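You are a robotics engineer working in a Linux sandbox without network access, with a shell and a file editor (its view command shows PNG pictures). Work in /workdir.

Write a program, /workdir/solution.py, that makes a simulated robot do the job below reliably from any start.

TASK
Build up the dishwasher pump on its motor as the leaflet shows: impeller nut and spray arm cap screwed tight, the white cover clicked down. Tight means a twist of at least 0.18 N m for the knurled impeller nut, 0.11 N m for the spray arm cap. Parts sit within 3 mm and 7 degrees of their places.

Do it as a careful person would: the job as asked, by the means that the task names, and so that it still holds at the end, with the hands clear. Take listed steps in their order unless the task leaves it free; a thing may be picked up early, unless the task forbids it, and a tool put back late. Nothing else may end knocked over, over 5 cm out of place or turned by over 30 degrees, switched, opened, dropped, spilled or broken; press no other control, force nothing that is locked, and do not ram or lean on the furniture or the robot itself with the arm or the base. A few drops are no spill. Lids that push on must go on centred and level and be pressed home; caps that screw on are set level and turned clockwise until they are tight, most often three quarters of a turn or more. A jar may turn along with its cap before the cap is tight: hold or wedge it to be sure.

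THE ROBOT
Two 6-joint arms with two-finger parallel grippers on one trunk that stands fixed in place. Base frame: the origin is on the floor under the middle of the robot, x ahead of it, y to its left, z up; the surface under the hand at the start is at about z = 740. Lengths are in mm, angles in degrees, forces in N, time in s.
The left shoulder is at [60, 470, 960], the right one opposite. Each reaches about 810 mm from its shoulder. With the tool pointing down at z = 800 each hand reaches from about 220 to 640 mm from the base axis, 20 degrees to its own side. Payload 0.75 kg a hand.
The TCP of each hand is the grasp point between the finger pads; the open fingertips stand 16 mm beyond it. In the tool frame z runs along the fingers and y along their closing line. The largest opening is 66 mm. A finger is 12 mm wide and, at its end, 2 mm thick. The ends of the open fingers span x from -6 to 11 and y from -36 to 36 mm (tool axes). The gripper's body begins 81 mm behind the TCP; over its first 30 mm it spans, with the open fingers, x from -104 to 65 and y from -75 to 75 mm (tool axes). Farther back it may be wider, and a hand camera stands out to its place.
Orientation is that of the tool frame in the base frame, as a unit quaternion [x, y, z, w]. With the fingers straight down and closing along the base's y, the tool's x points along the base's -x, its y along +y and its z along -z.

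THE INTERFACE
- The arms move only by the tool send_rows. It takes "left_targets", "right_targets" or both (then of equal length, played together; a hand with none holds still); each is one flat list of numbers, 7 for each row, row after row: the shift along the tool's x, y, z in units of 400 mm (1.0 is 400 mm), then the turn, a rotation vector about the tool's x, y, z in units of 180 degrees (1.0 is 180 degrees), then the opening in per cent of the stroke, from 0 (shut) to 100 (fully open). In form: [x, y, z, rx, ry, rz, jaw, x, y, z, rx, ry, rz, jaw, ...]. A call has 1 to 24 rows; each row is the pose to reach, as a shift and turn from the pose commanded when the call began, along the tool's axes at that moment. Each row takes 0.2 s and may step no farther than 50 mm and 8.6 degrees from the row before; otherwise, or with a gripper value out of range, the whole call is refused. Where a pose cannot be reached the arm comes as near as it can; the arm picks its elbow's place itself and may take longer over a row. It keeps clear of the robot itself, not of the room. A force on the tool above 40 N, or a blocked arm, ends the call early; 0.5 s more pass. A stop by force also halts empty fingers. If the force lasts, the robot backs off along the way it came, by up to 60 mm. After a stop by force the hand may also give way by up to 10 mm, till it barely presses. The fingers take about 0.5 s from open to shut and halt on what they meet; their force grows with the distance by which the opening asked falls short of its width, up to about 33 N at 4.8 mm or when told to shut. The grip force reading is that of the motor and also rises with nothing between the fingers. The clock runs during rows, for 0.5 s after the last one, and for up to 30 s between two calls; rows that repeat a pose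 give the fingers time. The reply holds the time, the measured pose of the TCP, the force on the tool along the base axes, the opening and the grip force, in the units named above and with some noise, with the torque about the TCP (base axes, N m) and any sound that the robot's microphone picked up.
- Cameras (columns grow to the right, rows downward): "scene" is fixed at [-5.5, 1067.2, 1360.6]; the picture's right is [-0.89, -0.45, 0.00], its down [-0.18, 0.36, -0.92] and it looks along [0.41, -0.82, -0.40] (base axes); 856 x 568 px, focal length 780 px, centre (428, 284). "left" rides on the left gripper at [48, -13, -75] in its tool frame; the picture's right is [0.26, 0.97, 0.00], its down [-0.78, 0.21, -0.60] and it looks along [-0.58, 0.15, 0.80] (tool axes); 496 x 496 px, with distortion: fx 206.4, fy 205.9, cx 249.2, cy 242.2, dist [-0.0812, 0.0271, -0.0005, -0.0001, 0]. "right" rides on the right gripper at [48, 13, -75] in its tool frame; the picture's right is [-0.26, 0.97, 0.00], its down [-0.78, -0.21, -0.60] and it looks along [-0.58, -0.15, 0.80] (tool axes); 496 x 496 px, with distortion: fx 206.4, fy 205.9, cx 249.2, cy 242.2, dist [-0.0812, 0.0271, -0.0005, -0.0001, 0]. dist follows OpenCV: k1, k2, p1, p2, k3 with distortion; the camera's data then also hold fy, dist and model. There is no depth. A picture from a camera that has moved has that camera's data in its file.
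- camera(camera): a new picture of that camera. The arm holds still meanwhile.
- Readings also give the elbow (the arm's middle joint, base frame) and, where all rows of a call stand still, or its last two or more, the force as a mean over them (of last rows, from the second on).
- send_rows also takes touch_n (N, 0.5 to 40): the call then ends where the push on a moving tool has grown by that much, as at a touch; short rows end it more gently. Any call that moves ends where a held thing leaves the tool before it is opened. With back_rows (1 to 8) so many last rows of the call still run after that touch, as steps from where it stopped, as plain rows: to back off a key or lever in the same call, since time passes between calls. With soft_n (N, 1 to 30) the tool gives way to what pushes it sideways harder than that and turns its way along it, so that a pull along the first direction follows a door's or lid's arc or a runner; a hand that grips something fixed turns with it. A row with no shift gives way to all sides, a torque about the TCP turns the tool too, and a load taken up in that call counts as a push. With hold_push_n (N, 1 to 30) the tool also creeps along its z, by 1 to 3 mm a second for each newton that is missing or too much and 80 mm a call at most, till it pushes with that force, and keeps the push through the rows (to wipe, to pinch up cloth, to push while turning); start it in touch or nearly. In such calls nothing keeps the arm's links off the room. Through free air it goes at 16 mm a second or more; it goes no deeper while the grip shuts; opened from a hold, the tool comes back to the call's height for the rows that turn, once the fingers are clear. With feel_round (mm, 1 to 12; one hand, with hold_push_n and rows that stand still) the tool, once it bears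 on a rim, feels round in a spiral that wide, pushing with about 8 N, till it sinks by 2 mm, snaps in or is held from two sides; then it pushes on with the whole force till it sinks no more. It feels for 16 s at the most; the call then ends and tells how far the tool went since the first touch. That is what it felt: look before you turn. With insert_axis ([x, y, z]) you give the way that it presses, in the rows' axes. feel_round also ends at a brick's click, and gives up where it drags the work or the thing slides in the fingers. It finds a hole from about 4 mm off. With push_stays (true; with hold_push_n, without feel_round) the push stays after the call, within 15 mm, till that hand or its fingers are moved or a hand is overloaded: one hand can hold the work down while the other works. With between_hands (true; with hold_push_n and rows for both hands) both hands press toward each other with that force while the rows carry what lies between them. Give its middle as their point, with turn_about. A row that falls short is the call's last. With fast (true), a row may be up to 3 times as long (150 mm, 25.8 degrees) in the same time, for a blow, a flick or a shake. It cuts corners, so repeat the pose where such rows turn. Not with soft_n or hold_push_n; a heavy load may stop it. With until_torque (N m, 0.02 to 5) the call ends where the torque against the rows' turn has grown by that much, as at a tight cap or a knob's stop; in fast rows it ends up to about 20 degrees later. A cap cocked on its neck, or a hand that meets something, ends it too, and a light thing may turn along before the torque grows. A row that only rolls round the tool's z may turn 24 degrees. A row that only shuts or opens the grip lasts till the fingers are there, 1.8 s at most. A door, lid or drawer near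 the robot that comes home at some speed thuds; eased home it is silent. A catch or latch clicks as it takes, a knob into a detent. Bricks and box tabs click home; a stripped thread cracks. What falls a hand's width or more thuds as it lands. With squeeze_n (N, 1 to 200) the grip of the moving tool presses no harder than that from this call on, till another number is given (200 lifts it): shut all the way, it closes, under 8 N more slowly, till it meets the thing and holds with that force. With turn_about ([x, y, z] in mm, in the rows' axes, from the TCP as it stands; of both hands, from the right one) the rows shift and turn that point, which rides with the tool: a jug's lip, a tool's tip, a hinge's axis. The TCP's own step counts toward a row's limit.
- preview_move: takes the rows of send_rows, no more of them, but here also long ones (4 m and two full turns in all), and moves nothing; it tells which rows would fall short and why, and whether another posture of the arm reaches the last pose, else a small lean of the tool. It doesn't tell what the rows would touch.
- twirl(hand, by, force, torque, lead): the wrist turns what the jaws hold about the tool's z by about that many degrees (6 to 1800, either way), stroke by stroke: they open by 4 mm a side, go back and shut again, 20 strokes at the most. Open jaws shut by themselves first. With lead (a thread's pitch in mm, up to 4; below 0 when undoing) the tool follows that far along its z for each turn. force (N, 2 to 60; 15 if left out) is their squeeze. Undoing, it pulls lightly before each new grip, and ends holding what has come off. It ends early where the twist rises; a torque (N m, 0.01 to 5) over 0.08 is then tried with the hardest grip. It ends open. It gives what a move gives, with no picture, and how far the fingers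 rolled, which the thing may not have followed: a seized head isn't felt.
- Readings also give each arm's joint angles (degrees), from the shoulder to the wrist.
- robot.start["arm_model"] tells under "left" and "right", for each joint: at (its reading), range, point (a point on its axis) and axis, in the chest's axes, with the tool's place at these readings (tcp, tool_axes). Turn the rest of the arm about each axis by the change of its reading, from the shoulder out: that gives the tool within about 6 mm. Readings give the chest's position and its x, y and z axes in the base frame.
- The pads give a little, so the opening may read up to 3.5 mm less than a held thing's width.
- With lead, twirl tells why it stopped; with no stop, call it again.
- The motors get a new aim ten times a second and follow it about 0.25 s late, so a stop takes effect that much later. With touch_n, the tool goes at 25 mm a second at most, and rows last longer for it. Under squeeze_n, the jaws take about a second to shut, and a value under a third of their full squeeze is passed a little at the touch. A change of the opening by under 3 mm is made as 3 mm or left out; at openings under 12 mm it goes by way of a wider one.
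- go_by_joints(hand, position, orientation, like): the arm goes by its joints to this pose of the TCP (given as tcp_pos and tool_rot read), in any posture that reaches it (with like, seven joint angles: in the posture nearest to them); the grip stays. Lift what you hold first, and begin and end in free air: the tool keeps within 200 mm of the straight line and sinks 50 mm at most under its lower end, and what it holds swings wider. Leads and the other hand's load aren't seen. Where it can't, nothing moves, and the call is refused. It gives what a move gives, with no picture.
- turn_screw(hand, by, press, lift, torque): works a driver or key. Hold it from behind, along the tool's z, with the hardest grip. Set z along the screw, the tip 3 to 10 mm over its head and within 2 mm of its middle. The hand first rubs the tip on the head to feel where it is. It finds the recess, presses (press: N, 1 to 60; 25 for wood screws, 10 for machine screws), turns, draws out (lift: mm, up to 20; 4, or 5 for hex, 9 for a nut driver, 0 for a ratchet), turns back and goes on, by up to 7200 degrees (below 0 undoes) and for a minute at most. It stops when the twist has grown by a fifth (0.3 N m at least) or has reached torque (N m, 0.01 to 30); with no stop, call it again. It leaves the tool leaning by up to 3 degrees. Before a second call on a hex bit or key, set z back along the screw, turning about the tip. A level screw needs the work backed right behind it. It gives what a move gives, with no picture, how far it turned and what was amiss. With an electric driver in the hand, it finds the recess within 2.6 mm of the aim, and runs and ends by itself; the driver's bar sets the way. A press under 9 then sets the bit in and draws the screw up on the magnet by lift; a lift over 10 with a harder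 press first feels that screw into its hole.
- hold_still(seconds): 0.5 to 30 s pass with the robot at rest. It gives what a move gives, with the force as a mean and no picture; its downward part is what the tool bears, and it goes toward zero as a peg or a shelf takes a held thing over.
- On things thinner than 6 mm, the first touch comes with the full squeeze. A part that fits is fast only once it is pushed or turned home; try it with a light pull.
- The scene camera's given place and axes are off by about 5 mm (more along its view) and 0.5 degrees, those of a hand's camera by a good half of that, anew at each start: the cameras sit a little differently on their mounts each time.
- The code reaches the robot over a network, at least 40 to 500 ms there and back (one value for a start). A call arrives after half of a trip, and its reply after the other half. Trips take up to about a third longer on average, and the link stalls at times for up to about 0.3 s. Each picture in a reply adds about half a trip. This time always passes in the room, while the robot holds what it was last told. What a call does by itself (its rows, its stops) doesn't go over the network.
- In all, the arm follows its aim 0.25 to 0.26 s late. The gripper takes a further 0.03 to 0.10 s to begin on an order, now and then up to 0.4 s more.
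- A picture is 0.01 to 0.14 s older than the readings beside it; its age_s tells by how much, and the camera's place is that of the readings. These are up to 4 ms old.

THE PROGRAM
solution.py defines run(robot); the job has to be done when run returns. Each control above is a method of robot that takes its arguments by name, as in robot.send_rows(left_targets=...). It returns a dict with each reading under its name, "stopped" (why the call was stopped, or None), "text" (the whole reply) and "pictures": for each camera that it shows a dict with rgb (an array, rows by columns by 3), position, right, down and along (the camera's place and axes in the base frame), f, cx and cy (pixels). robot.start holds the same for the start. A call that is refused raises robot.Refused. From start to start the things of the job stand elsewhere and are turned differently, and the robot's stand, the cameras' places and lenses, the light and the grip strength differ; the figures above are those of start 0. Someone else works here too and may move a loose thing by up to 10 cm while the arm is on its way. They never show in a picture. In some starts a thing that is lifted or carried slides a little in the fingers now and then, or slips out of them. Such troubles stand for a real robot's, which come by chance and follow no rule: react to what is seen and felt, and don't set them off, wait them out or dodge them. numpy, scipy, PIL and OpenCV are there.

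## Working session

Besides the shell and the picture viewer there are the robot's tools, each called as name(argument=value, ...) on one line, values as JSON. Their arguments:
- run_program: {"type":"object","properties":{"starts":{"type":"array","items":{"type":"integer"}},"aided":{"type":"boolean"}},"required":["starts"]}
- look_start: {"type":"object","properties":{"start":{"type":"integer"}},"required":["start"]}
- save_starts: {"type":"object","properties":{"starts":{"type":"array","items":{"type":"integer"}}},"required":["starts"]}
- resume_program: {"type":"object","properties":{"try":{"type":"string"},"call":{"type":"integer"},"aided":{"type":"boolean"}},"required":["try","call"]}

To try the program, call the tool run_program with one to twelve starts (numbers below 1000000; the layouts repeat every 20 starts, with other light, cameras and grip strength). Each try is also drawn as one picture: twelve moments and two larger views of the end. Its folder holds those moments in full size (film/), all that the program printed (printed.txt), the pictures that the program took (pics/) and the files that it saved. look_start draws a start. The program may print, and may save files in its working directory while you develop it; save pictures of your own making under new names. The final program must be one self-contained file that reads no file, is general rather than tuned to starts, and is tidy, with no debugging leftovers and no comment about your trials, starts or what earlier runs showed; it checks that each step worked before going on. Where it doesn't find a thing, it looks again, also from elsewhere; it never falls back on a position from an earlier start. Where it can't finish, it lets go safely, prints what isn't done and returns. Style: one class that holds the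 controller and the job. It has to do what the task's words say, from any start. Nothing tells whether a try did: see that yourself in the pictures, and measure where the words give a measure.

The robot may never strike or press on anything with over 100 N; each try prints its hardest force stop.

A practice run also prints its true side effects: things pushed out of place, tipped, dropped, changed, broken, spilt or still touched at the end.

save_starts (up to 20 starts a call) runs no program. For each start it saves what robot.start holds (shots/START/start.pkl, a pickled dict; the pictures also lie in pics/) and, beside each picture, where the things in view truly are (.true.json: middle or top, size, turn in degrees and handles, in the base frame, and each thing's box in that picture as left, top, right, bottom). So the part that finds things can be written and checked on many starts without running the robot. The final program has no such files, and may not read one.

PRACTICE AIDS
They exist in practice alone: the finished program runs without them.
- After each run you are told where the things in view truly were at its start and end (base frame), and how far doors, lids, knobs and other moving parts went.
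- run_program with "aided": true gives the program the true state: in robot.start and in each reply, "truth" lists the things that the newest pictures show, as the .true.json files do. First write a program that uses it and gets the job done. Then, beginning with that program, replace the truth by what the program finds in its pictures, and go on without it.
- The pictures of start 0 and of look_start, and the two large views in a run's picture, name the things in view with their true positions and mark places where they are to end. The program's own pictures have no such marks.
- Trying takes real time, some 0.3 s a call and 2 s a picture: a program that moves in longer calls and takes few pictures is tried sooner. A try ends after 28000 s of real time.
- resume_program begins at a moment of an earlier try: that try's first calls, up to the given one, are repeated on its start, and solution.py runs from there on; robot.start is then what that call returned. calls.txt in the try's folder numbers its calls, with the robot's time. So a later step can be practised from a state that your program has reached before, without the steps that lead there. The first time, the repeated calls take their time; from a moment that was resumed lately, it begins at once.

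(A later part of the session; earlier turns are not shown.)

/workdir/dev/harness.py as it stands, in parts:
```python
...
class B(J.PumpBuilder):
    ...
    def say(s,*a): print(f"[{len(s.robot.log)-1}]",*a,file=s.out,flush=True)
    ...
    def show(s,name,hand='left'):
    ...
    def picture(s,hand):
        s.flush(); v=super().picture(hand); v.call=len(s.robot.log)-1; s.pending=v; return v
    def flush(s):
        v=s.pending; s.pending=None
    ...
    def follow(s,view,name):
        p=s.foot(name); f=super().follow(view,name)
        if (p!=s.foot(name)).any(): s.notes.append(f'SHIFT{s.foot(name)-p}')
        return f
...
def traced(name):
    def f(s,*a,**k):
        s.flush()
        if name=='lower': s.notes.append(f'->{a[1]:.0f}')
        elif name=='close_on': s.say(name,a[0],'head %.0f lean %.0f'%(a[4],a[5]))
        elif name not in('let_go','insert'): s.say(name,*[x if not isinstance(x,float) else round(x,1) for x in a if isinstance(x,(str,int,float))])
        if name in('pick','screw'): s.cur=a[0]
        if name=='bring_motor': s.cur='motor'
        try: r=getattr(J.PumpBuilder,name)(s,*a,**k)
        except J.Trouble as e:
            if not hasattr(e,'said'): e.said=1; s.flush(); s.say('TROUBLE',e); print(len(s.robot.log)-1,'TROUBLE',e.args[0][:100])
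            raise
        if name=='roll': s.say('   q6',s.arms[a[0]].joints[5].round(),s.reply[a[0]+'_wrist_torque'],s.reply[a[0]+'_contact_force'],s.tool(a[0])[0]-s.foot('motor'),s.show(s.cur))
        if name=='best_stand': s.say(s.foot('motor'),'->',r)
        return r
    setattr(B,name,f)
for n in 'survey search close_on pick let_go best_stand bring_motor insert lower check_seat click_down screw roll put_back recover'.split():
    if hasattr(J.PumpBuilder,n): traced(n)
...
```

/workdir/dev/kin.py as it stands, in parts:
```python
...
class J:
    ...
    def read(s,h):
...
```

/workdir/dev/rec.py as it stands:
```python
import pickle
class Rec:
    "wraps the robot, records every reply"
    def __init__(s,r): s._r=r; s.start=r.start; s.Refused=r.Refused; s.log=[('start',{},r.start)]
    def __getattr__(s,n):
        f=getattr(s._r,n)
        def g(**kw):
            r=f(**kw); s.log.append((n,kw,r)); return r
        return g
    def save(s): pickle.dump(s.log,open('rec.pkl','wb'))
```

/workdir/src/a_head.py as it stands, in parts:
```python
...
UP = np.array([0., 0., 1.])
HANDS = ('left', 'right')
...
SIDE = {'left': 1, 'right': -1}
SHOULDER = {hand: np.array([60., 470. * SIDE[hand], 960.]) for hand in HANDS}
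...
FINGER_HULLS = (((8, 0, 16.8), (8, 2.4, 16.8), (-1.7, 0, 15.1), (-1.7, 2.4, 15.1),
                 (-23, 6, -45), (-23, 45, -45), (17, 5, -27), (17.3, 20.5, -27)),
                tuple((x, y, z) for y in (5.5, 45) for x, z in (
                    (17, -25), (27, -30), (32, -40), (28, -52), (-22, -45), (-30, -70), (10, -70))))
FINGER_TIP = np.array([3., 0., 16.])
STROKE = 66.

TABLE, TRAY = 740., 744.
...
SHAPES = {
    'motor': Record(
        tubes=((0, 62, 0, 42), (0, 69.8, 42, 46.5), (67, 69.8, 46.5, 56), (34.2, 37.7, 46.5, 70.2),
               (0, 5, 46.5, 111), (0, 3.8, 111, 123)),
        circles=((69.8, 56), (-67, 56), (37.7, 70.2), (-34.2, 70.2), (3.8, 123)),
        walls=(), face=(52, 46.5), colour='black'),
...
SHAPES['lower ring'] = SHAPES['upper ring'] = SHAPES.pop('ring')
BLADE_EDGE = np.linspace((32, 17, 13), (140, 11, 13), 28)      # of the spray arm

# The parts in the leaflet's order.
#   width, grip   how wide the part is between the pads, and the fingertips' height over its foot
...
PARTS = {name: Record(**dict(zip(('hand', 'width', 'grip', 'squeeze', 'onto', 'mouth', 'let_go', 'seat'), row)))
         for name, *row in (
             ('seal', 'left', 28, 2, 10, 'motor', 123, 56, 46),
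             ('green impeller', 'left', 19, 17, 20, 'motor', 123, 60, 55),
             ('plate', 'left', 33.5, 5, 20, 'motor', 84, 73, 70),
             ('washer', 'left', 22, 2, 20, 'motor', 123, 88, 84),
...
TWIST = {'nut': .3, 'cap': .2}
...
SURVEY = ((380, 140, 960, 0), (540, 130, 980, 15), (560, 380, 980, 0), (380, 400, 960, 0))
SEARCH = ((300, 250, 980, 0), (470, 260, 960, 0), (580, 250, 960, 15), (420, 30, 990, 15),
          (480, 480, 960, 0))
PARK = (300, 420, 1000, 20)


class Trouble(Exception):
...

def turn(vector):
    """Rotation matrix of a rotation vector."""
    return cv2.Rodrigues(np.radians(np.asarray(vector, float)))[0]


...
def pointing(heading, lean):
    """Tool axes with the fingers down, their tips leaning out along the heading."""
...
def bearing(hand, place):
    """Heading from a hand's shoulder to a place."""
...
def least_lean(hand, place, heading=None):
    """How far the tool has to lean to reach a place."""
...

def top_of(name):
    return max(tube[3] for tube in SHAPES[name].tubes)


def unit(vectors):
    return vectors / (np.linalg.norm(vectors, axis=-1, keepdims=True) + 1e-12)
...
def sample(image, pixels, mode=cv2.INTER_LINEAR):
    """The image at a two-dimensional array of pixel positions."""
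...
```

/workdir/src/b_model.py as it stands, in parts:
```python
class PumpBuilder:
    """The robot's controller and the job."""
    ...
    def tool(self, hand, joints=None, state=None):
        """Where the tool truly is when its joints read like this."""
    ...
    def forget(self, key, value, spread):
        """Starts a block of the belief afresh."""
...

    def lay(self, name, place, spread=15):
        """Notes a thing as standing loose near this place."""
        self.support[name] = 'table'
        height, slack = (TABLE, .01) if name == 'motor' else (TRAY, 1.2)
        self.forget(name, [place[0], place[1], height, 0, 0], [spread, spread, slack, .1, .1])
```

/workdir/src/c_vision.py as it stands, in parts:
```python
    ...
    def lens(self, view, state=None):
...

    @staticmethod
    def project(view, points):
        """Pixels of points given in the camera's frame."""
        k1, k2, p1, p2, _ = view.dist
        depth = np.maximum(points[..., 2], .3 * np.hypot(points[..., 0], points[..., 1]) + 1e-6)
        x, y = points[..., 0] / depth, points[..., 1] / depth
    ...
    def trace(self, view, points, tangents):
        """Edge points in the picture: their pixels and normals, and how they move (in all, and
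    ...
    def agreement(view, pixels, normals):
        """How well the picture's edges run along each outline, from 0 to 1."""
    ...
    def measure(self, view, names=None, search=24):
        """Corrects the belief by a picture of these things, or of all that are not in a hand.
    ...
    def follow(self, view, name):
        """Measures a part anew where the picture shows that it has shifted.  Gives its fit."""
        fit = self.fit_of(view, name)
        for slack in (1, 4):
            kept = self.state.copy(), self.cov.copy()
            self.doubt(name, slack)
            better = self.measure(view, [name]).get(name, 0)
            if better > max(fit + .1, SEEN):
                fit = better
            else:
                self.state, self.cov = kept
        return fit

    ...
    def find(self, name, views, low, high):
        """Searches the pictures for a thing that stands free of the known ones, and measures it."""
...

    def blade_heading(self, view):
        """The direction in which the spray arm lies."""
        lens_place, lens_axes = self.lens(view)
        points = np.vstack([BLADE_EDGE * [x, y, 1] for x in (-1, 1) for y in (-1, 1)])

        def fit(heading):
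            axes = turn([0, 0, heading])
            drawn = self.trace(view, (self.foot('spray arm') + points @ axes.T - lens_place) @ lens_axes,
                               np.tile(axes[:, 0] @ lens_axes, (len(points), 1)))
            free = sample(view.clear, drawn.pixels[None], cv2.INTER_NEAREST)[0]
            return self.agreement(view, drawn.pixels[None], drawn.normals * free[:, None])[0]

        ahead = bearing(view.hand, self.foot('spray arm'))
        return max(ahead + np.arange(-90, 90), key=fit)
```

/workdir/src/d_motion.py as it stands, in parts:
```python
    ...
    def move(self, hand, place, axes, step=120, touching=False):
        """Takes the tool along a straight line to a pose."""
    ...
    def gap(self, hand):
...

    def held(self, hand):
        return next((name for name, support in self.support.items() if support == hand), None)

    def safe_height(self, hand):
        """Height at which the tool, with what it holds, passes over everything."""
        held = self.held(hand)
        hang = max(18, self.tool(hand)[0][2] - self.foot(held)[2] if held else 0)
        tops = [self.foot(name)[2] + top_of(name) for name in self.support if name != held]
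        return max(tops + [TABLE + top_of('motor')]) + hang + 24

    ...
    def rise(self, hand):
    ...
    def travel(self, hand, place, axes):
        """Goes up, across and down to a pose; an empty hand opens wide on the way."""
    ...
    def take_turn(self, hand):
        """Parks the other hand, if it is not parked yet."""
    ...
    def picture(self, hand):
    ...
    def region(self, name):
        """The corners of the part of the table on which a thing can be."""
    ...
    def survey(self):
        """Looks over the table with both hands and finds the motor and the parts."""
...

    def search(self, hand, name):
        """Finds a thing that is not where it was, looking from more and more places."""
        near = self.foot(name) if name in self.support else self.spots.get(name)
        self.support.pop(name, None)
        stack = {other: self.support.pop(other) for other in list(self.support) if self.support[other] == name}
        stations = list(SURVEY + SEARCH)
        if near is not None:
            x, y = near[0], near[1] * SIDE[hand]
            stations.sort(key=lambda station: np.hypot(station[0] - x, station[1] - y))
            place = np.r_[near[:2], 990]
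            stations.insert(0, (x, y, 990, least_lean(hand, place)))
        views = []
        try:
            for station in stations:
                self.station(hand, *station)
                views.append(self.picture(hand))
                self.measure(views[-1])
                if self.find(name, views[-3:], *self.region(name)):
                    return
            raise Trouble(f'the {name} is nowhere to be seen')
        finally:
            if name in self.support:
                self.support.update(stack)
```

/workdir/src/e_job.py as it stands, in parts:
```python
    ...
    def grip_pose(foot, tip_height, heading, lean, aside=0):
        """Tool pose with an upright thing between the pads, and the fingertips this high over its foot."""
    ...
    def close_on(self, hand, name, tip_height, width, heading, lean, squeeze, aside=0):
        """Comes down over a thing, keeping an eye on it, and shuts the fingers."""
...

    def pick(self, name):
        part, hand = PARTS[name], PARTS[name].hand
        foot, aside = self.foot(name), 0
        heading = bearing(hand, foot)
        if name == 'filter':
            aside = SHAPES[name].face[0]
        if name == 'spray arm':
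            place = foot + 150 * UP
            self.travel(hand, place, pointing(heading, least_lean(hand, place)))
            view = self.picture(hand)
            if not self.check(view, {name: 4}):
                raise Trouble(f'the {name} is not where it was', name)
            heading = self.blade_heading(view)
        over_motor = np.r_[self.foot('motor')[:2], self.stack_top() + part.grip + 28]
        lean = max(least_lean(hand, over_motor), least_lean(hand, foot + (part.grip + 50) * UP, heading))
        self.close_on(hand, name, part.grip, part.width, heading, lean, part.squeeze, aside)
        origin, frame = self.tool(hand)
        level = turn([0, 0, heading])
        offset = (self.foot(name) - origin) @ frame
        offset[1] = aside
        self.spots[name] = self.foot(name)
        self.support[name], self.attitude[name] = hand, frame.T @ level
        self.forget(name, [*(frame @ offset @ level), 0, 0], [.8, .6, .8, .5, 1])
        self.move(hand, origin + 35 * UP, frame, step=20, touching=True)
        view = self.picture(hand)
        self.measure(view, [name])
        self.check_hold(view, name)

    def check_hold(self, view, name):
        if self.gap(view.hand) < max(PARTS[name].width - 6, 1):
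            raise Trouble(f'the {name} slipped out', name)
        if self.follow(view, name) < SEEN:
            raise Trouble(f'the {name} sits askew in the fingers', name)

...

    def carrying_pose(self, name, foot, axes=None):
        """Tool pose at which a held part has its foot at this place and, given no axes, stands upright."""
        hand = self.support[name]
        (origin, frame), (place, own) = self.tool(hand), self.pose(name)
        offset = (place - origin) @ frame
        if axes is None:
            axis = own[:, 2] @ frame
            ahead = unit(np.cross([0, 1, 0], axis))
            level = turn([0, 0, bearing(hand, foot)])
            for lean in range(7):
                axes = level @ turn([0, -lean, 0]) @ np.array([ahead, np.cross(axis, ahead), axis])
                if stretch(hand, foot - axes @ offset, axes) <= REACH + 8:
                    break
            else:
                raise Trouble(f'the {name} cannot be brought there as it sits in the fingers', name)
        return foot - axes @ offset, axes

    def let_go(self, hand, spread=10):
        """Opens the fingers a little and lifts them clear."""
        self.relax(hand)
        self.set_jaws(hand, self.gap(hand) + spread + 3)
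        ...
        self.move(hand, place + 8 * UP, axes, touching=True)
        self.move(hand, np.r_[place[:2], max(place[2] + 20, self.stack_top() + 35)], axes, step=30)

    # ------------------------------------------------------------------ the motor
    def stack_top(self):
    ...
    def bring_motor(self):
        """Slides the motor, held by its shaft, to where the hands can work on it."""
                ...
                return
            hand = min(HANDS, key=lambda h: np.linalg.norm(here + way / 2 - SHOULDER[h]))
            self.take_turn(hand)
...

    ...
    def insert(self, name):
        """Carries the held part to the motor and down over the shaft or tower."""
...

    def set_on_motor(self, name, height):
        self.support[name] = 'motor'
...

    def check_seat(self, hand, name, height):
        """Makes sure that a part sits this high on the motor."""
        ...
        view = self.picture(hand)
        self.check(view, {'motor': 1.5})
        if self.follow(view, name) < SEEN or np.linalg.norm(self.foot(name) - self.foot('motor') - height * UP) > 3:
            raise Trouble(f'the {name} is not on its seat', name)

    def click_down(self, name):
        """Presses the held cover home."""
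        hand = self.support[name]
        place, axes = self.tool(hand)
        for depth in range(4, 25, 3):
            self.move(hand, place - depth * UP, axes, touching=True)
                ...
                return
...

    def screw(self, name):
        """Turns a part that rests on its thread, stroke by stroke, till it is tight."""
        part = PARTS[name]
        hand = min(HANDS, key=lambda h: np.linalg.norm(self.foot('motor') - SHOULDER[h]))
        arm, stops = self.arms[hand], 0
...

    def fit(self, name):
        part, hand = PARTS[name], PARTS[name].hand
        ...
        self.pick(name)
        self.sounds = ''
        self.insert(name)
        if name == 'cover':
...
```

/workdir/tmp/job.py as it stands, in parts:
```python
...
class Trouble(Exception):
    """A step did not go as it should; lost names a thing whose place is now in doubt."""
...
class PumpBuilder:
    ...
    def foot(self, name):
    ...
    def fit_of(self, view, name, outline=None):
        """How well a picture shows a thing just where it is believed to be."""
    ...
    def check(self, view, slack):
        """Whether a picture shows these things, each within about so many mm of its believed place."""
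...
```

View /workdir/tmp/s.png

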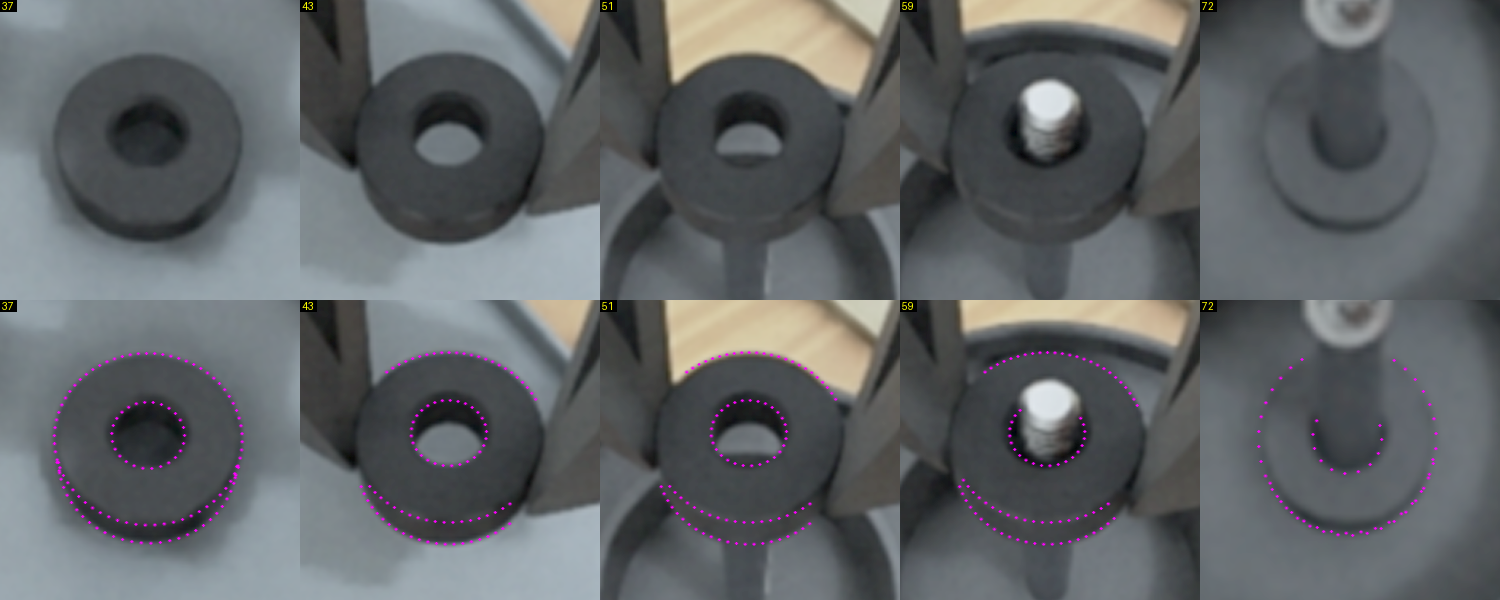

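```bash
cd /workdir && python - <<'E'
p='/workdir/src/e_job.py'; t=open(p).read()
a=t.index("        self.check(view, {'motor': 1.5})"); b=t.index("    def click_down")
t=t[:a]+'''        self.check(view, {'motor': 1.5})
        there, best = self.fit_of(view, name), self.follow(view, name)
        miss = np.linalg.norm(self.foot(name) - self.foot('motor') - height * UP)
        if best < SEEN or (miss > 3 and there < .6 * best):
            raise Trouble(f'the {name} is not on its seat', name)
        if miss > 2:
            self.set_on_motor(name, height)

'''+t[b:]
open(p,'w').write(t)
p='/workdir/dev/harness.py'; t=open(p).read()
t=t.replace("p=s.foot(name); f=super().follow(view,name)","p=s.foot(name); f0=s.fit_of(view,name); f=super().follow(view,name)").replace("f'SHIFT{s.foot(name)-p}'","f'SHIFT{s.foot(name)-p}{f0:.2f}>{f:.2f}'")
t=t.replace("""        if name=='lower': s.notes.append(f'->{a[1]:.0f}')
""","""        if name=='lower': s.notes.append(f'->{a[1]:.0f}')
        elif name in('bring_motor','best_stand'): pass
""").replace("        if name=='roll'","        s.flush()\n        if name=='roll'")
open(p,'w').write(t)
E
```

```text
(no output)
```

run_program(starts=[8], aided=true)

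```text
start 8: the program ran to its end; ended at 132 s after 128 calls; force stops 0; side effects: none; picture: runs/024_start8/film.png
truly, at the start (base frame, mm): dishwasher pump motor middle [372.0, 11.0, 801.0], turned -97.0 degrees; shaft seal middle [321.0, 179.0, 748.0], turned -92.0 degrees; green drain impeller middle [391.0, 270.0, 758.0], turned -63.0 degrees; pump plate middle [366.0, 398.0, 750.0], turned -50.0 degrees; brass washer middle [391.0, 177.0, 748.0], turned -92.0 degrees; blue wash impeller middle [476.0, 205.0, 754.0], turned -92.0 degrees; mesh filter middle [510.0, 354.0, 766.0], turned -92.0 degrees; red bearing ring middle [373.0, -165.0, 748.0], turned -91.0 degrees; red bearing ring middle [322.0, -278.0, 748.0], turned 25.0 degrees; spray arm middle [399.0, -351.0, 753.0], turned -1.0 degrees; knurled impeller nut middle [556.0, 203.0, 750.0], turned -92.0 degrees; pump cover middle [482.0, -208.0, 795.0], turned -91.0 degrees; spray arm cap middle [292.0, -204.0, 757.0], turned -91.0 degrees; spray arm tray middle [401.0, -266.0, 746.0], turned -91.0 degrees; wide pump tray middle [439.0, 291.0, 746.0], turned -92.0 degrees; pump leaflet middle [720.0, -2.0, 873.0], turned -90.0 degrees
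truly, at the end (base frame, mm): dishwasher pump motor middle [372.0, 11.0, 801.0], turned -97.0 degrees; green drain impeller middle [372.0, 12.0, 810.0], turned -87.0 degrees; pump plate middle [360.0, 298.0, 750.0], turned -51.0 degrees; blue wash impeller middle [476.0, 205.0, 754.0], turned -92.0 degrees; mesh filter middle [510.0, 354.0, 766.0], turned -92.0 degrees; red bearing ring middle [373.0, -165.0, 748.0], turned -91.0 degrees; red bearing ring middle [322.0, -278.0, 748.0], turned 25.0 degrees; spray arm middle [399.0, -351.0, 753.0], turned -1.0 degrees; knurled impeller nut middle [556.0, 203.0, 750.0], turned -92.0 degrees; pump cover middle [482.0, -208.0, 795.0], turned -91.0 degrees; spray arm cap middle [292.0, -204.0, 757.0], turned -91.0 degrees; wide pump tray middle [439.0, 291.0, 746.0], turned -92.0 degrees; spray arm tray middle [401.0, -266.0, 746.0], turned -91.0 degrees; swivel spout middle [650.0, 555.0, 792.0], turned -90.0 degrees; spout rest middle [653.0, 555.0, 763.0], turned -90.0 degrees; ginger tin middle [385.0, -735.0, 778.0], turned -95.0 degrees
128 TROUBLE the plate is not where it was
calls 129 clock 132.1 cpu 15
```

```bash
cd /workdir; sed -n '1,/pick washer/p' runs/024_start8/trace.txt | grep SHIFT ; cut -c1-150 runs/024_start8/trace.txt | sed -n '/pick washer/,$p'
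```

```text
[60]   0.2 0.0 106.6 t1.1 (-1 1 108 t0) .52 m.70 g26.2 Fz3 ->107 SHIFT[-0.3  0.3  0.8]0.43>0.53
[73]   0.0 0.0 46.0 t0.0 (0 1 46 t0) .47 m.72 g65.6 Fz0 SHIFT[-0.1  0.6  4.5]0.51>0.64
```

```bash
cd /workdir && ls runs/024_start8/film runs/014_start8/film | head -30; python - <<'E'
from PIL import Image
import glob
F=sorted(glob.glob('/workdir/runs/024_start8/film/*.png')); print(Image.open(F[0]).size)
ims=[Image.open(F[i]).convert('RGB') for i in(0,4,8)]+[Image.open('/workdir/start0/pics/000_scene.png').convert('RGB')]
W=Image.new('RGB',(1500,1000))
for k,im in enumerate(ims): W.paste(im.resize((750,500)),(750*(k%2),500*(k//2)))
W.save('/workdir/tmp/s.png')
E
```

```text
runs/014_start8/film:
00_379s.png
01_379s.png
02_400s.png
03_400s.png
04_422s.png
05_422s.png
06_444s.png
07_444s.png
08_468s.png
09_468s.png
10_470s.png
11_470s.png

runs/024_start8/film:
00_0s.png
01_10s.png
02_25s.png
03_39s.png
04_50s.png
05_61s.png
06_77s.png
07_88s.png
08_99s.png
09_111s.png
10_123s.png
11_132s.png
(640, 400)
```

View /workdir/tmp/s.png

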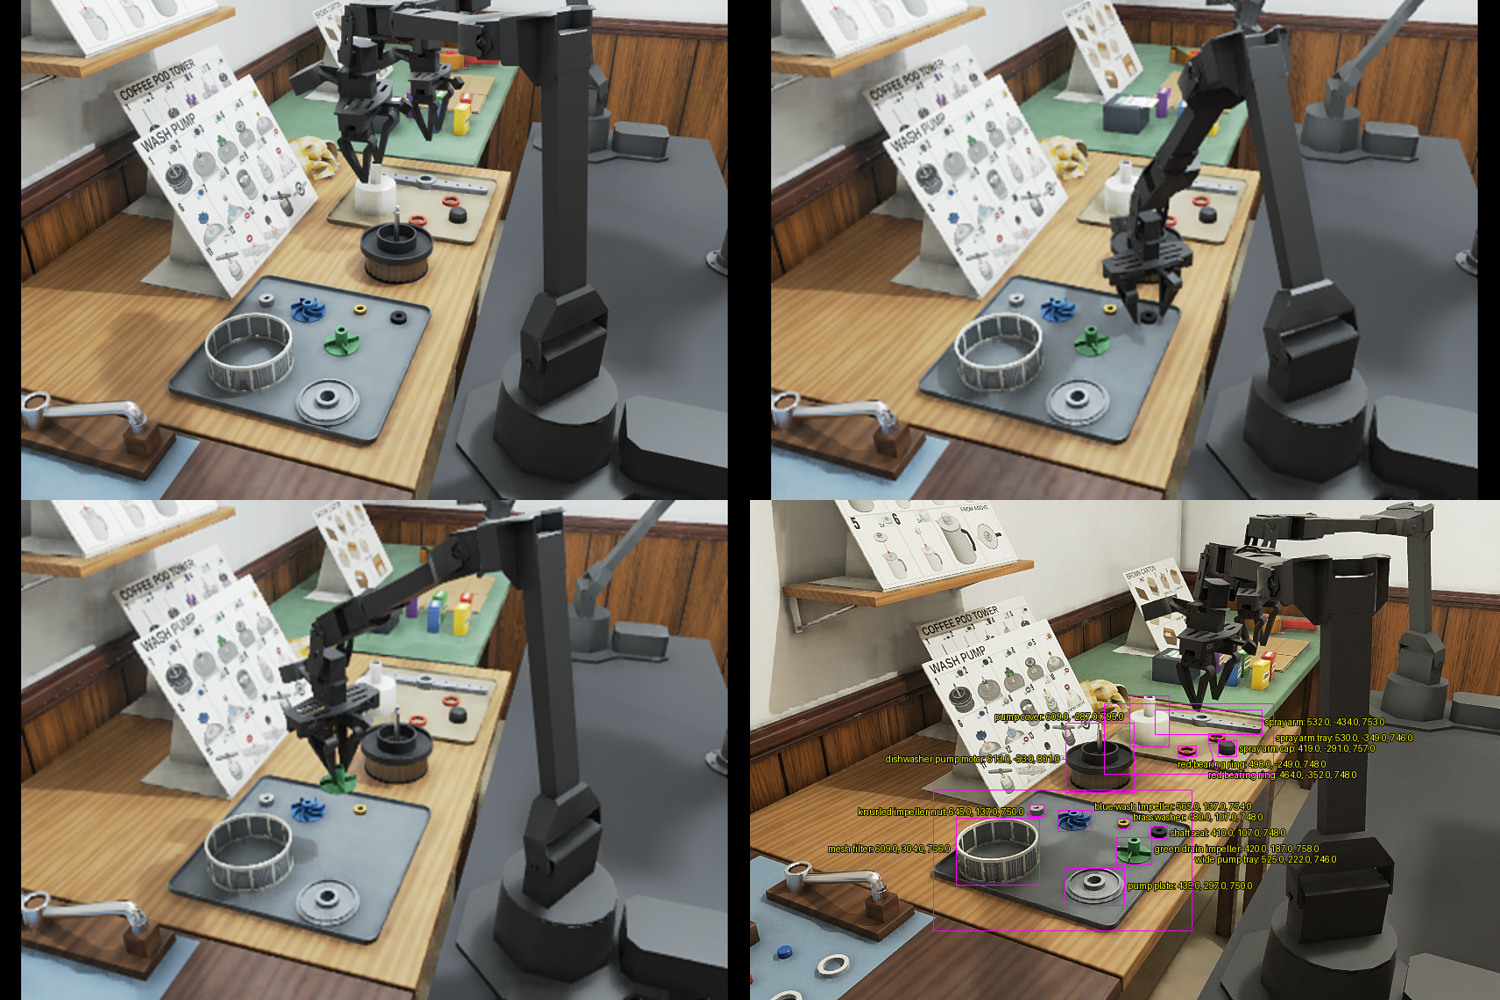

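```bash
cd /workdir && python - <<'E'
p='/workdir/src/a_head.py'; t=open(p).read()
t=t.replace('''FINGER_TIP = np.array([3., 0., 16.])
''','''BODY = np.array([(x, y, -81) for x in np.linspace(-104, 65, 15) for y in np.linspace(-75, 75, 13)])
''')
t=t.replace("('seal', 'left', 28, 2, 10, 'motor', 123, 56, 46)","('seal', 'left', 28, 2, 10, 'motor', 123, 62, 46)")
t=t.replace('''BLADE_EDGE = np.linspace((32, 17, 13), (140, 11, 13), 28)      # of the spray arm
''','''BLADE_EDGE = np.linspace((32, 17, 13), (140, 11, 13), 28)       # of the spray arm
BLADE_HEADING = 15              # set down like this, the blades stay clear of both trays
''')
t=t.replace('''def top_of(name):
    return max(tube[3] for tube in SHAPES[name].tubes)


''','')
t=t.replace('''def turn(vector):''','''def top_of(name):
    return max(tube[3] for tube in SHAPES[name].tubes)


def turn(vector):''')
t=t.replace("PARK = (300, 420, 1000, 20)\n","PARK = (300, 420, 1000, 20)\nATTEMPTS = 7                    # for each part\n")
open(p,'w').write(t)

p='/workdir/src/b_model.py'; t=open(p).read()
t=t.replace("""        self.sounds = ''
""","""        self.blade = 0              # heading of the spray arm
        self.done = []              # the parts that are in place
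        self.sounds = ''
""")
a=t.index("    def lay(self")
t=t[:a]+'''    def lay(self, name, place, spread):
        """Notes a thing as standing loose near this place.

        At first the parts lie on the trays; later one may be on the table as well.
        """
        self.support[name] = 'table'
        slack = (.01, .1) if name == 'motor' else (3, 1) if self.spots else (1.2, .1)
        self.forget(name, [place[0], place[1], TABLE if name == 'motor' else TRAY, 0, 0],
                    [spread, spread, slack[0], slack[1], slack[1]])

    def set_on_motor(self, name, height):
        self.support[name] = 'motor'
        self.forget(name, [0, 0, height, 0, 0], [.5, .5, .5, .3, .3])

'''
open(p,'w').write(t)

p='/workdir/src/c_vision.py'; t=open(p).read()
a=t.index("    def blade_heading(self")
t=t[:a]+'''    def find_blades(self, views):
        """Finds the direction in which the spray arm lies."""
        points = np.vstack([BLADE_EDGE * [x, y, 1] for x in (-1, 1) for y in (-1, 1)])
        hub, lenses = self.foot('spray arm'), [self.lens(view) for view in views]

        def fit(heading):
            axes, total = turn([0, 0, heading]), 0
            for view, (lens_place, lens_axes) in zip(views, lenses):
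                drawn = self.trace(view, (hub + points @ axes.T - lens_place) @ lens_axes,
                                   np.tile(axes[:, 0] @ lens_axes, (len(points), 1)))
                free = sample(view.clear, drawn.pixels[None], cv2.INTER_NEAREST)[0]
                total += self.agreement(view, drawn.pixels[None], drawn.normals * free[:, None])[0]
            return total

        self.blade = max(bearing(views[0].hand, hub) + np.arange(-90, 90, .5), key=fit)

'''
t=t.replace('''                self.measure(view, [name])
        return True
''','''                self.measure(view, [name])
        if name == 'spray arm':
            self.find_blades(views)
        return True
''')
open(p,'w').write(t)

p='/workdir/src/d_motion.py'; t=open(p).read()
a=t.index("    def search(self")
t=t[:a]+'''    def search(self, name):
        """Finds a thing that is not where it was, looking from more and more places."""
        near = self.foot(name) if name in self.support else self.spots.get(name, np.array([450, 0, TABLE]))
        own = self.nearest_hand(near) if name == 'motor' else PARTS[name].hand
        stations = sorted(SURVEY + SEARCH, key=lambda at: np.hypot(at[0] - near[0], at[1] * SIDE[own] - near[1]))
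        over = np.r_[near[:2], 980]
        if least_lean(own, over) < 35:
            stations.insert(0, (near[0], near[1] * SIDE[own], over[2], least_lean(own, over)))
        before = dict(self.support)
        self.support = {other: on for other, on in before.items() if name not in (other, on)}
        self.take_turn(own)
        views = []
        for station in stations:
            self.station(own, *station)
            views.append(self.picture(own))
            self.measure(views[-1])
            if self.find(name, views[-3:], *self.region(name)):
                self.support.update({other: on for other, on in before.items() if on == name})
                return
        raise Trouble(f'the {name} is nowhere to be seen', name)

'''
t=t.replace('''    def held(self, hand):''','''    @staticmethod
    def nearest_hand(place):
        return min(HANDS, key=lambda hand: np.linalg.norm(place - SHOULDER[hand]))

    def held(self, hand):''')
t=t.replace("        return max(tops + [TABLE + top_of('motor')]) + hang + 24","        return max(tops + [TABLE + top_of('motor')] + [TABLE + PARTS[n].seat + top_of(n) for n in self.done]) + hang + 24")
open(p,'w').write(t)

p='/workdir/src/e_job.py'; t=open(p).read()
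a=t.index("    def pick(self"); b=t.index("        origin, frame = self.tool(hand)\n        level")
t=t[:a]+'''    def clearance(self, name, place, axes, gap):
        """Least distance from the hand at this pose to anything but the thing named."""
        finger = np.vstack([np.linspace(FINGER_HULLS[0][:4], FINGER_HULLS[0][4:], 6).reshape(-1, 3), FINGER_HULLS[1]])
        finger = finger + [0, gap / 2, 0]
        points = place + np.vstack([finger, finger * [1, -1, 1], BODY]) @ axes.T
        posts = [(self.foot(other), outer, top) for other in self.support if other != name
                 for _, outer, _, top in SHAPES[other].tubes]
        if 'spray arm' in self.support and name != 'spray arm':
            along = turn([0, 0, self.blade])[:, 0]
            posts += [(self.foot('spray arm') + out * along, 17, 16) for out in range(-140, 141, 14)]
        return min(np.hypot(np.maximum(np.hypot(*(points - foot)[:, :2].T) - radius, 0),
                            np.maximum(points[:, 2] - foot[2] - top, 0)).min() for foot, radius, top in posts)

    def plan_grip(self, name, aside, attempt):
        """Heading and lean for taking a part: clear of the others, and within reach at the motor too."""
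        part, hand, foot = PARTS[name], PARTS[name].hand, self.foot(name)
        over_motor = np.r_[self.foot('motor')[:2], self.stack_top() + part.grip + 28]
        lean_there = max(8, least_lean(hand, over_motor, self.working_heading(name)))

        def lean(heading):
            return max(lean_there, least_lean(hand, foot + (part.grip + 50) * UP, heading))

        def merit(heading):
            room = min(self.clearance(name, *self.grip_pose(foot, part.grip + above, heading, lean(heading), aside),
                                      part.width + 20) for above in (0, 30, 60))
            return min(room, 10) - abs(heading - wished) / 30 - (lean(heading) - lean_there) / 5

        wished = bearing(hand, foot) + (0, 0, 45, -45)[attempt % 4]
        heading = self.blade if name == 'spray arm' else max(bearing(hand, foot) + np.arange(-90, 91, 15), key=merit)
        return heading, lean(heading)

    def pick(self, name, attempt):
        part, hand = PARTS[name], PARTS[name].hand
        aside = SHAPES[name].face[0] if name == 'filter' else 0
        if name == 'spray arm':
            place = self.foot(name) + 150 * UP
            self.travel(hand, place, pointing(self.blade, least_lean(hand, place, self.blade)))
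            view = self.picture(hand)
            if not self.check(view, {name: 4}):
                raise Trouble(f'the {name} is not where it was', name)
            self.find_blades([view])
        heading, lean = self.plan_grip(name, aside, attempt)
        self.close_on(hand, name, part.grip, part.width, heading, lean, part.squeeze, aside)
'''+t[b:]
t=t.replace('''        self.spots[name] = self.foot(name)
        self.support[name], self.attitude''','''        if self.support[name] == 'table':
            self.spots[name] = self.foot(name)
        self.support[name], self.attitude''')
t=t.replace('''    def check_hold(self, view, name):
        if self.gap(view.hand) < max(PARTS[name].width - 6, 1):''','''    def still_held(self, name):
        return self.gap(self.support[name]) > max(PARTS[name].width / 2 - 3, 1)

    def check_hold(self, view, name):
        if not self.still_held(name):''')
t=t.replace('''    def carrying_pose(self, name, foot, axes=None):
        """Tool pose at which a held part has its foot at this place and, given no axes, stands upright."""''','''    def working_heading(self, name):
        return BLADE_HEADING if name == 'spray arm' else bearing(PARTS[name].hand, self.foot('motor'))

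    def carrying_pose(self, name, foot, axes=None):
        """Tool pose at which a held part has its foot at this place and, given no axes, stands upright."""''')
t=t.replace("level = turn([0, 0, bearing(hand, foot)])","level = turn([0, 0, self.working_heading(name)])")
t=t.replace('''        self.move(hand, np.r_[place[:2], max(place[2] + 20, self.stack_top() + 35)], axes, step=30)
''','''        self.move(hand, place + 20 * UP, axes)
        self.rise(hand)

    def put_back(self, name):
        """Sets a held part down where it lay."""
        part, hand, spot = PARTS[name], PARTS[name].hand, self.spots[name]
        heading = self.blade if name == 'spray arm' else bearing(hand, spot)
        axes = turn([0, 0, heading]) @ self.attitude[name].T
        self.travel(hand, *self.carrying_pose(name, spot + 30 * UP, axes))
        for height in range(20, -3, -3):
            place, _ = self.carrying_pose(name, spot + height * UP, axes)
            place[2] = max(place[2], spot[2] + part.grip + 14)
            self.move(hand, place, axes, touching=True)
            if self.tool(hand)[0][2] > place[2] + 4:
                break
        self.lay(name, spot, 5)
        self.let_go(hand)
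''')
a=t.index("    def set_on_motor"); b=t.index("    def check_seat")
t=t[:a]+t[b:]
t=t.replace("hand = min(HANDS, key=lambda h: np.linalg.norm(self.foot('motor') - SHOULDER[h]))","hand = self.nearest_hand(self.foot('motor'))")
t=t.replace("hand = min(HANDS, key=lambda h: np.linalg.norm(here + way / 2 - SHOULDER[h]))","hand = self.nearest_hand(here + way / 2)")
a=t.index("    def fit(self, name)")
t=t[:a]+'''    def fit(self, name, attempt):
        """Does what is left to do to get a part in place."""
        part, hand = PARTS[name], PARTS[name].hand
        for thing in ('motor', name):
            if thing not in self.support:
                self.search(thing)
        self.bring_motor()
        if self.support[name] != 'motor':
            self.take_turn(hand)
            self.pick(name, attempt)
            self.sounds = ''
            self.insert(name)
            if name == 'cover':
                self.click_down(name)
            if name == 'spray arm':
                self.blade = BLADE_HEADING
            height = part.let_go if name in TWIST else part.seat
            self.set_on_motor(name, height)
            self.let_go(hand)
            self.check_seat(hand, name, height)
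        if name in TWIST:
            self.screw(name)

    # ------------------------------------------------------------------ the job

    def free_hands(self):
        """Puts down what a hand holds, opens the fingers and lifts them clear."""
        for hand in HANDS:
            name = self.held(hand)
            if name and self.still_held(name):
                self.put_back(name)
            elif name:
                self.lay(name, self.foot(name), 50)
            if self.arms[hand].jaw == 0:
                self.let_go(hand)
            self.rise(hand)

    def recover(self, trouble):
        """Gets back to free hands, with every thing at a known place."""
        held = [self.held(hand) for hand in HANDS]
        self.free_hands()
        for name in dict.fromkeys([trouble.lost] + held):
            if name:
                self.search(name)

    def complete(self, name):
        """Fits a part, starting over whenever a step goes wrong.  Gives whether it is in place."""
        trouble = None
        for attempt in range(ATTEMPTS):
            try:
                if trouble:
                    self.recover(trouble)
                self.fit(name, attempt)
                return True
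            except Trouble as new:
                print(f'{name}: {new}')
                trouble = new
        return False

    def run(self):
        self.survey()
        for name in PARTS:
            if not self.complete(name):
                break
            self.done.append(name)
        try:
            self.free_hands()
            for hand in HANDS:
                self.station(hand, *PARK)
        except Trouble as trouble:
            print(f'The hands are not parked: {trouble}')
        left = [name for name in PARTS if name not in self.done]
        print('Not done: ' + ', '.join(left) if left else 'The pump is built up.')


def run(robot):
    PumpBuilder(robot).run()
'''
open(p,'w').write(t)
p='/workdir/dev/harness.py'; t=open(p).read()
t=t.replace("e.said=1; s.flush(); s.say('TROUBLE',e); print(len(s.robot.log)-1,'TROUBLE',e.args[0][:100])","e.said=1; s.flush(); s.say('TROUBLE',e); print(len(s.robot.log)-1,end=' ')")
t=t.replace("        if name=='bring_motor': s.cur='motor'\n","        if name=='search' or name=='close_on': s.cur=a[name=='close_on']\n")
t=t.replace("if name=='best_stand': s.say(s.foot('motor'),'->',r)","if name=='best_stand' and (r!=s.foot('motor')).any(): s.say('drag',s.foot('motor'),'->',r)\n        if name=='search': s.say('found',s.show(a[0]))\n        if name=='pick' and a[0]=='spray arm': s.say('blade',s.blade)")
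t=t.replace("put_back recover'","put_back recover fit'").replace("('let_go','insert')","('let_go','insert','fit','recover')")
open(p,'w').write(t)
E
python -c "
import sys; sys.path.insert(0,'dev'); import harness"
```

```text
(no output)
```

run_program(starts=[8], aided=true)

```text
start 8: the program ran to its end; ended at 636 s after 569 calls; force stops 0; side effects: none; picture: runs/025_start8/film.png
truly, at the start (base frame, mm): dishwasher pump motor middle [372.0, 11.0, 801.0], turned -97.0 degrees; shaft seal middle [321.0, 179.0, 748.0], turned -92.0 degrees; green drain impeller middle [391.0, 270.0, 758.0], turned -63.0 degrees; pump plate middle [366.0, 398.0, 750.0], turned -50.0 degrees; brass washer middle [391.0, 177.0, 748.0], turned -92.0 degrees; blue wash impeller middle [476.0, 205.0, 754.0], turned -92.0 degrees; mesh filter middle [510.0, 354.0, 766.0], turned -92.0 degrees; red bearing ring middle [373.0, -165.0, 748.0], turned -91.0 degrees; red bearing ring middle [322.0, -278.0, 748.0], turned 25.0 degrees; spray arm middle [399.0, -351.0, 753.0], turned -1.0 degrees; knurled impeller nut middle [556.0, 203.0, 750.0], turned -92.0 degrees; pump cover middle [482.0, -208.0, 795.0], turned -91.0 degrees; spray arm cap middle [292.0, -204.0, 757.0], turned -91.0 degrees; spray arm tray middle [401.0, -266.0, 746.0], turned -91.0 degrees; wide pump tray middle [439.0, 291.0, 746.0], turned -92.0 degrees; pump leaflet middle [720.0, -2.0, 873.0], turned -90.0 degrees
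truly, at the end (base frame, mm): dishwasher pump motor middle [357.0, 11.0, 801.0], turned -109.0 degrees; pump plate middle [356.0, 11.0, 816.0], turned -105.0 degrees; blue wash impeller middle [357.0, 11.0, 842.0], turned -128.0 degrees; mesh filter middle [510.0, 354.0, 766.0], turned -92.0 degrees; red bearing ring middle [373.0, -165.0, 748.0], turned -91.0 degrees; red bearing ring middle [322.0, -278.0, 748.0], turned 25.0 degrees; spray arm middle [399.0, -351.0, 753.0], turned -1.0 degrees; knurled impeller nut middle [357.0, 11.0, 858.0], turned -147.0 degrees; pump cover middle [482.0, -208.0, 795.0], turned -91.0 degrees; spray arm cap middle [292.0, -204.0, 757.0], turned -91.0 degrees; spray arm tray middle [401.0, -266.0, 746.0], turned -91.0 degrees; wide pump tray middle [439.0, 291.0, 746.0], turned -92.0 degrees; ginger tin middle [385.0, -735.0, 778.0], turned -95.0 degrees; nutmeg tin middle [465.0, -735.0, 778.0], turned -84.0 degrees; swivel spout middle [650.0, 555.0, 792.0], turned -90.0 degrees; nylon bearing ring middle [555.0, 655.0, 744.0], turned -90.0 degrees
373 nut: the nut is not on its thread
408 nut: the nut is nowhere to be seen
440 nut: the nut is nowhere to be seen
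472 nut: the nut is nowhere to be seen
503 nut: the nut is nowhere to be seen
535 nut: the nut is nowhere to be seen
566 nut: the nut is nowhere to be seen
Not done: nut, filter, cover, lower ring, spray arm, upper ring, cap
calls 570 clock 635.6 cpu 52
```

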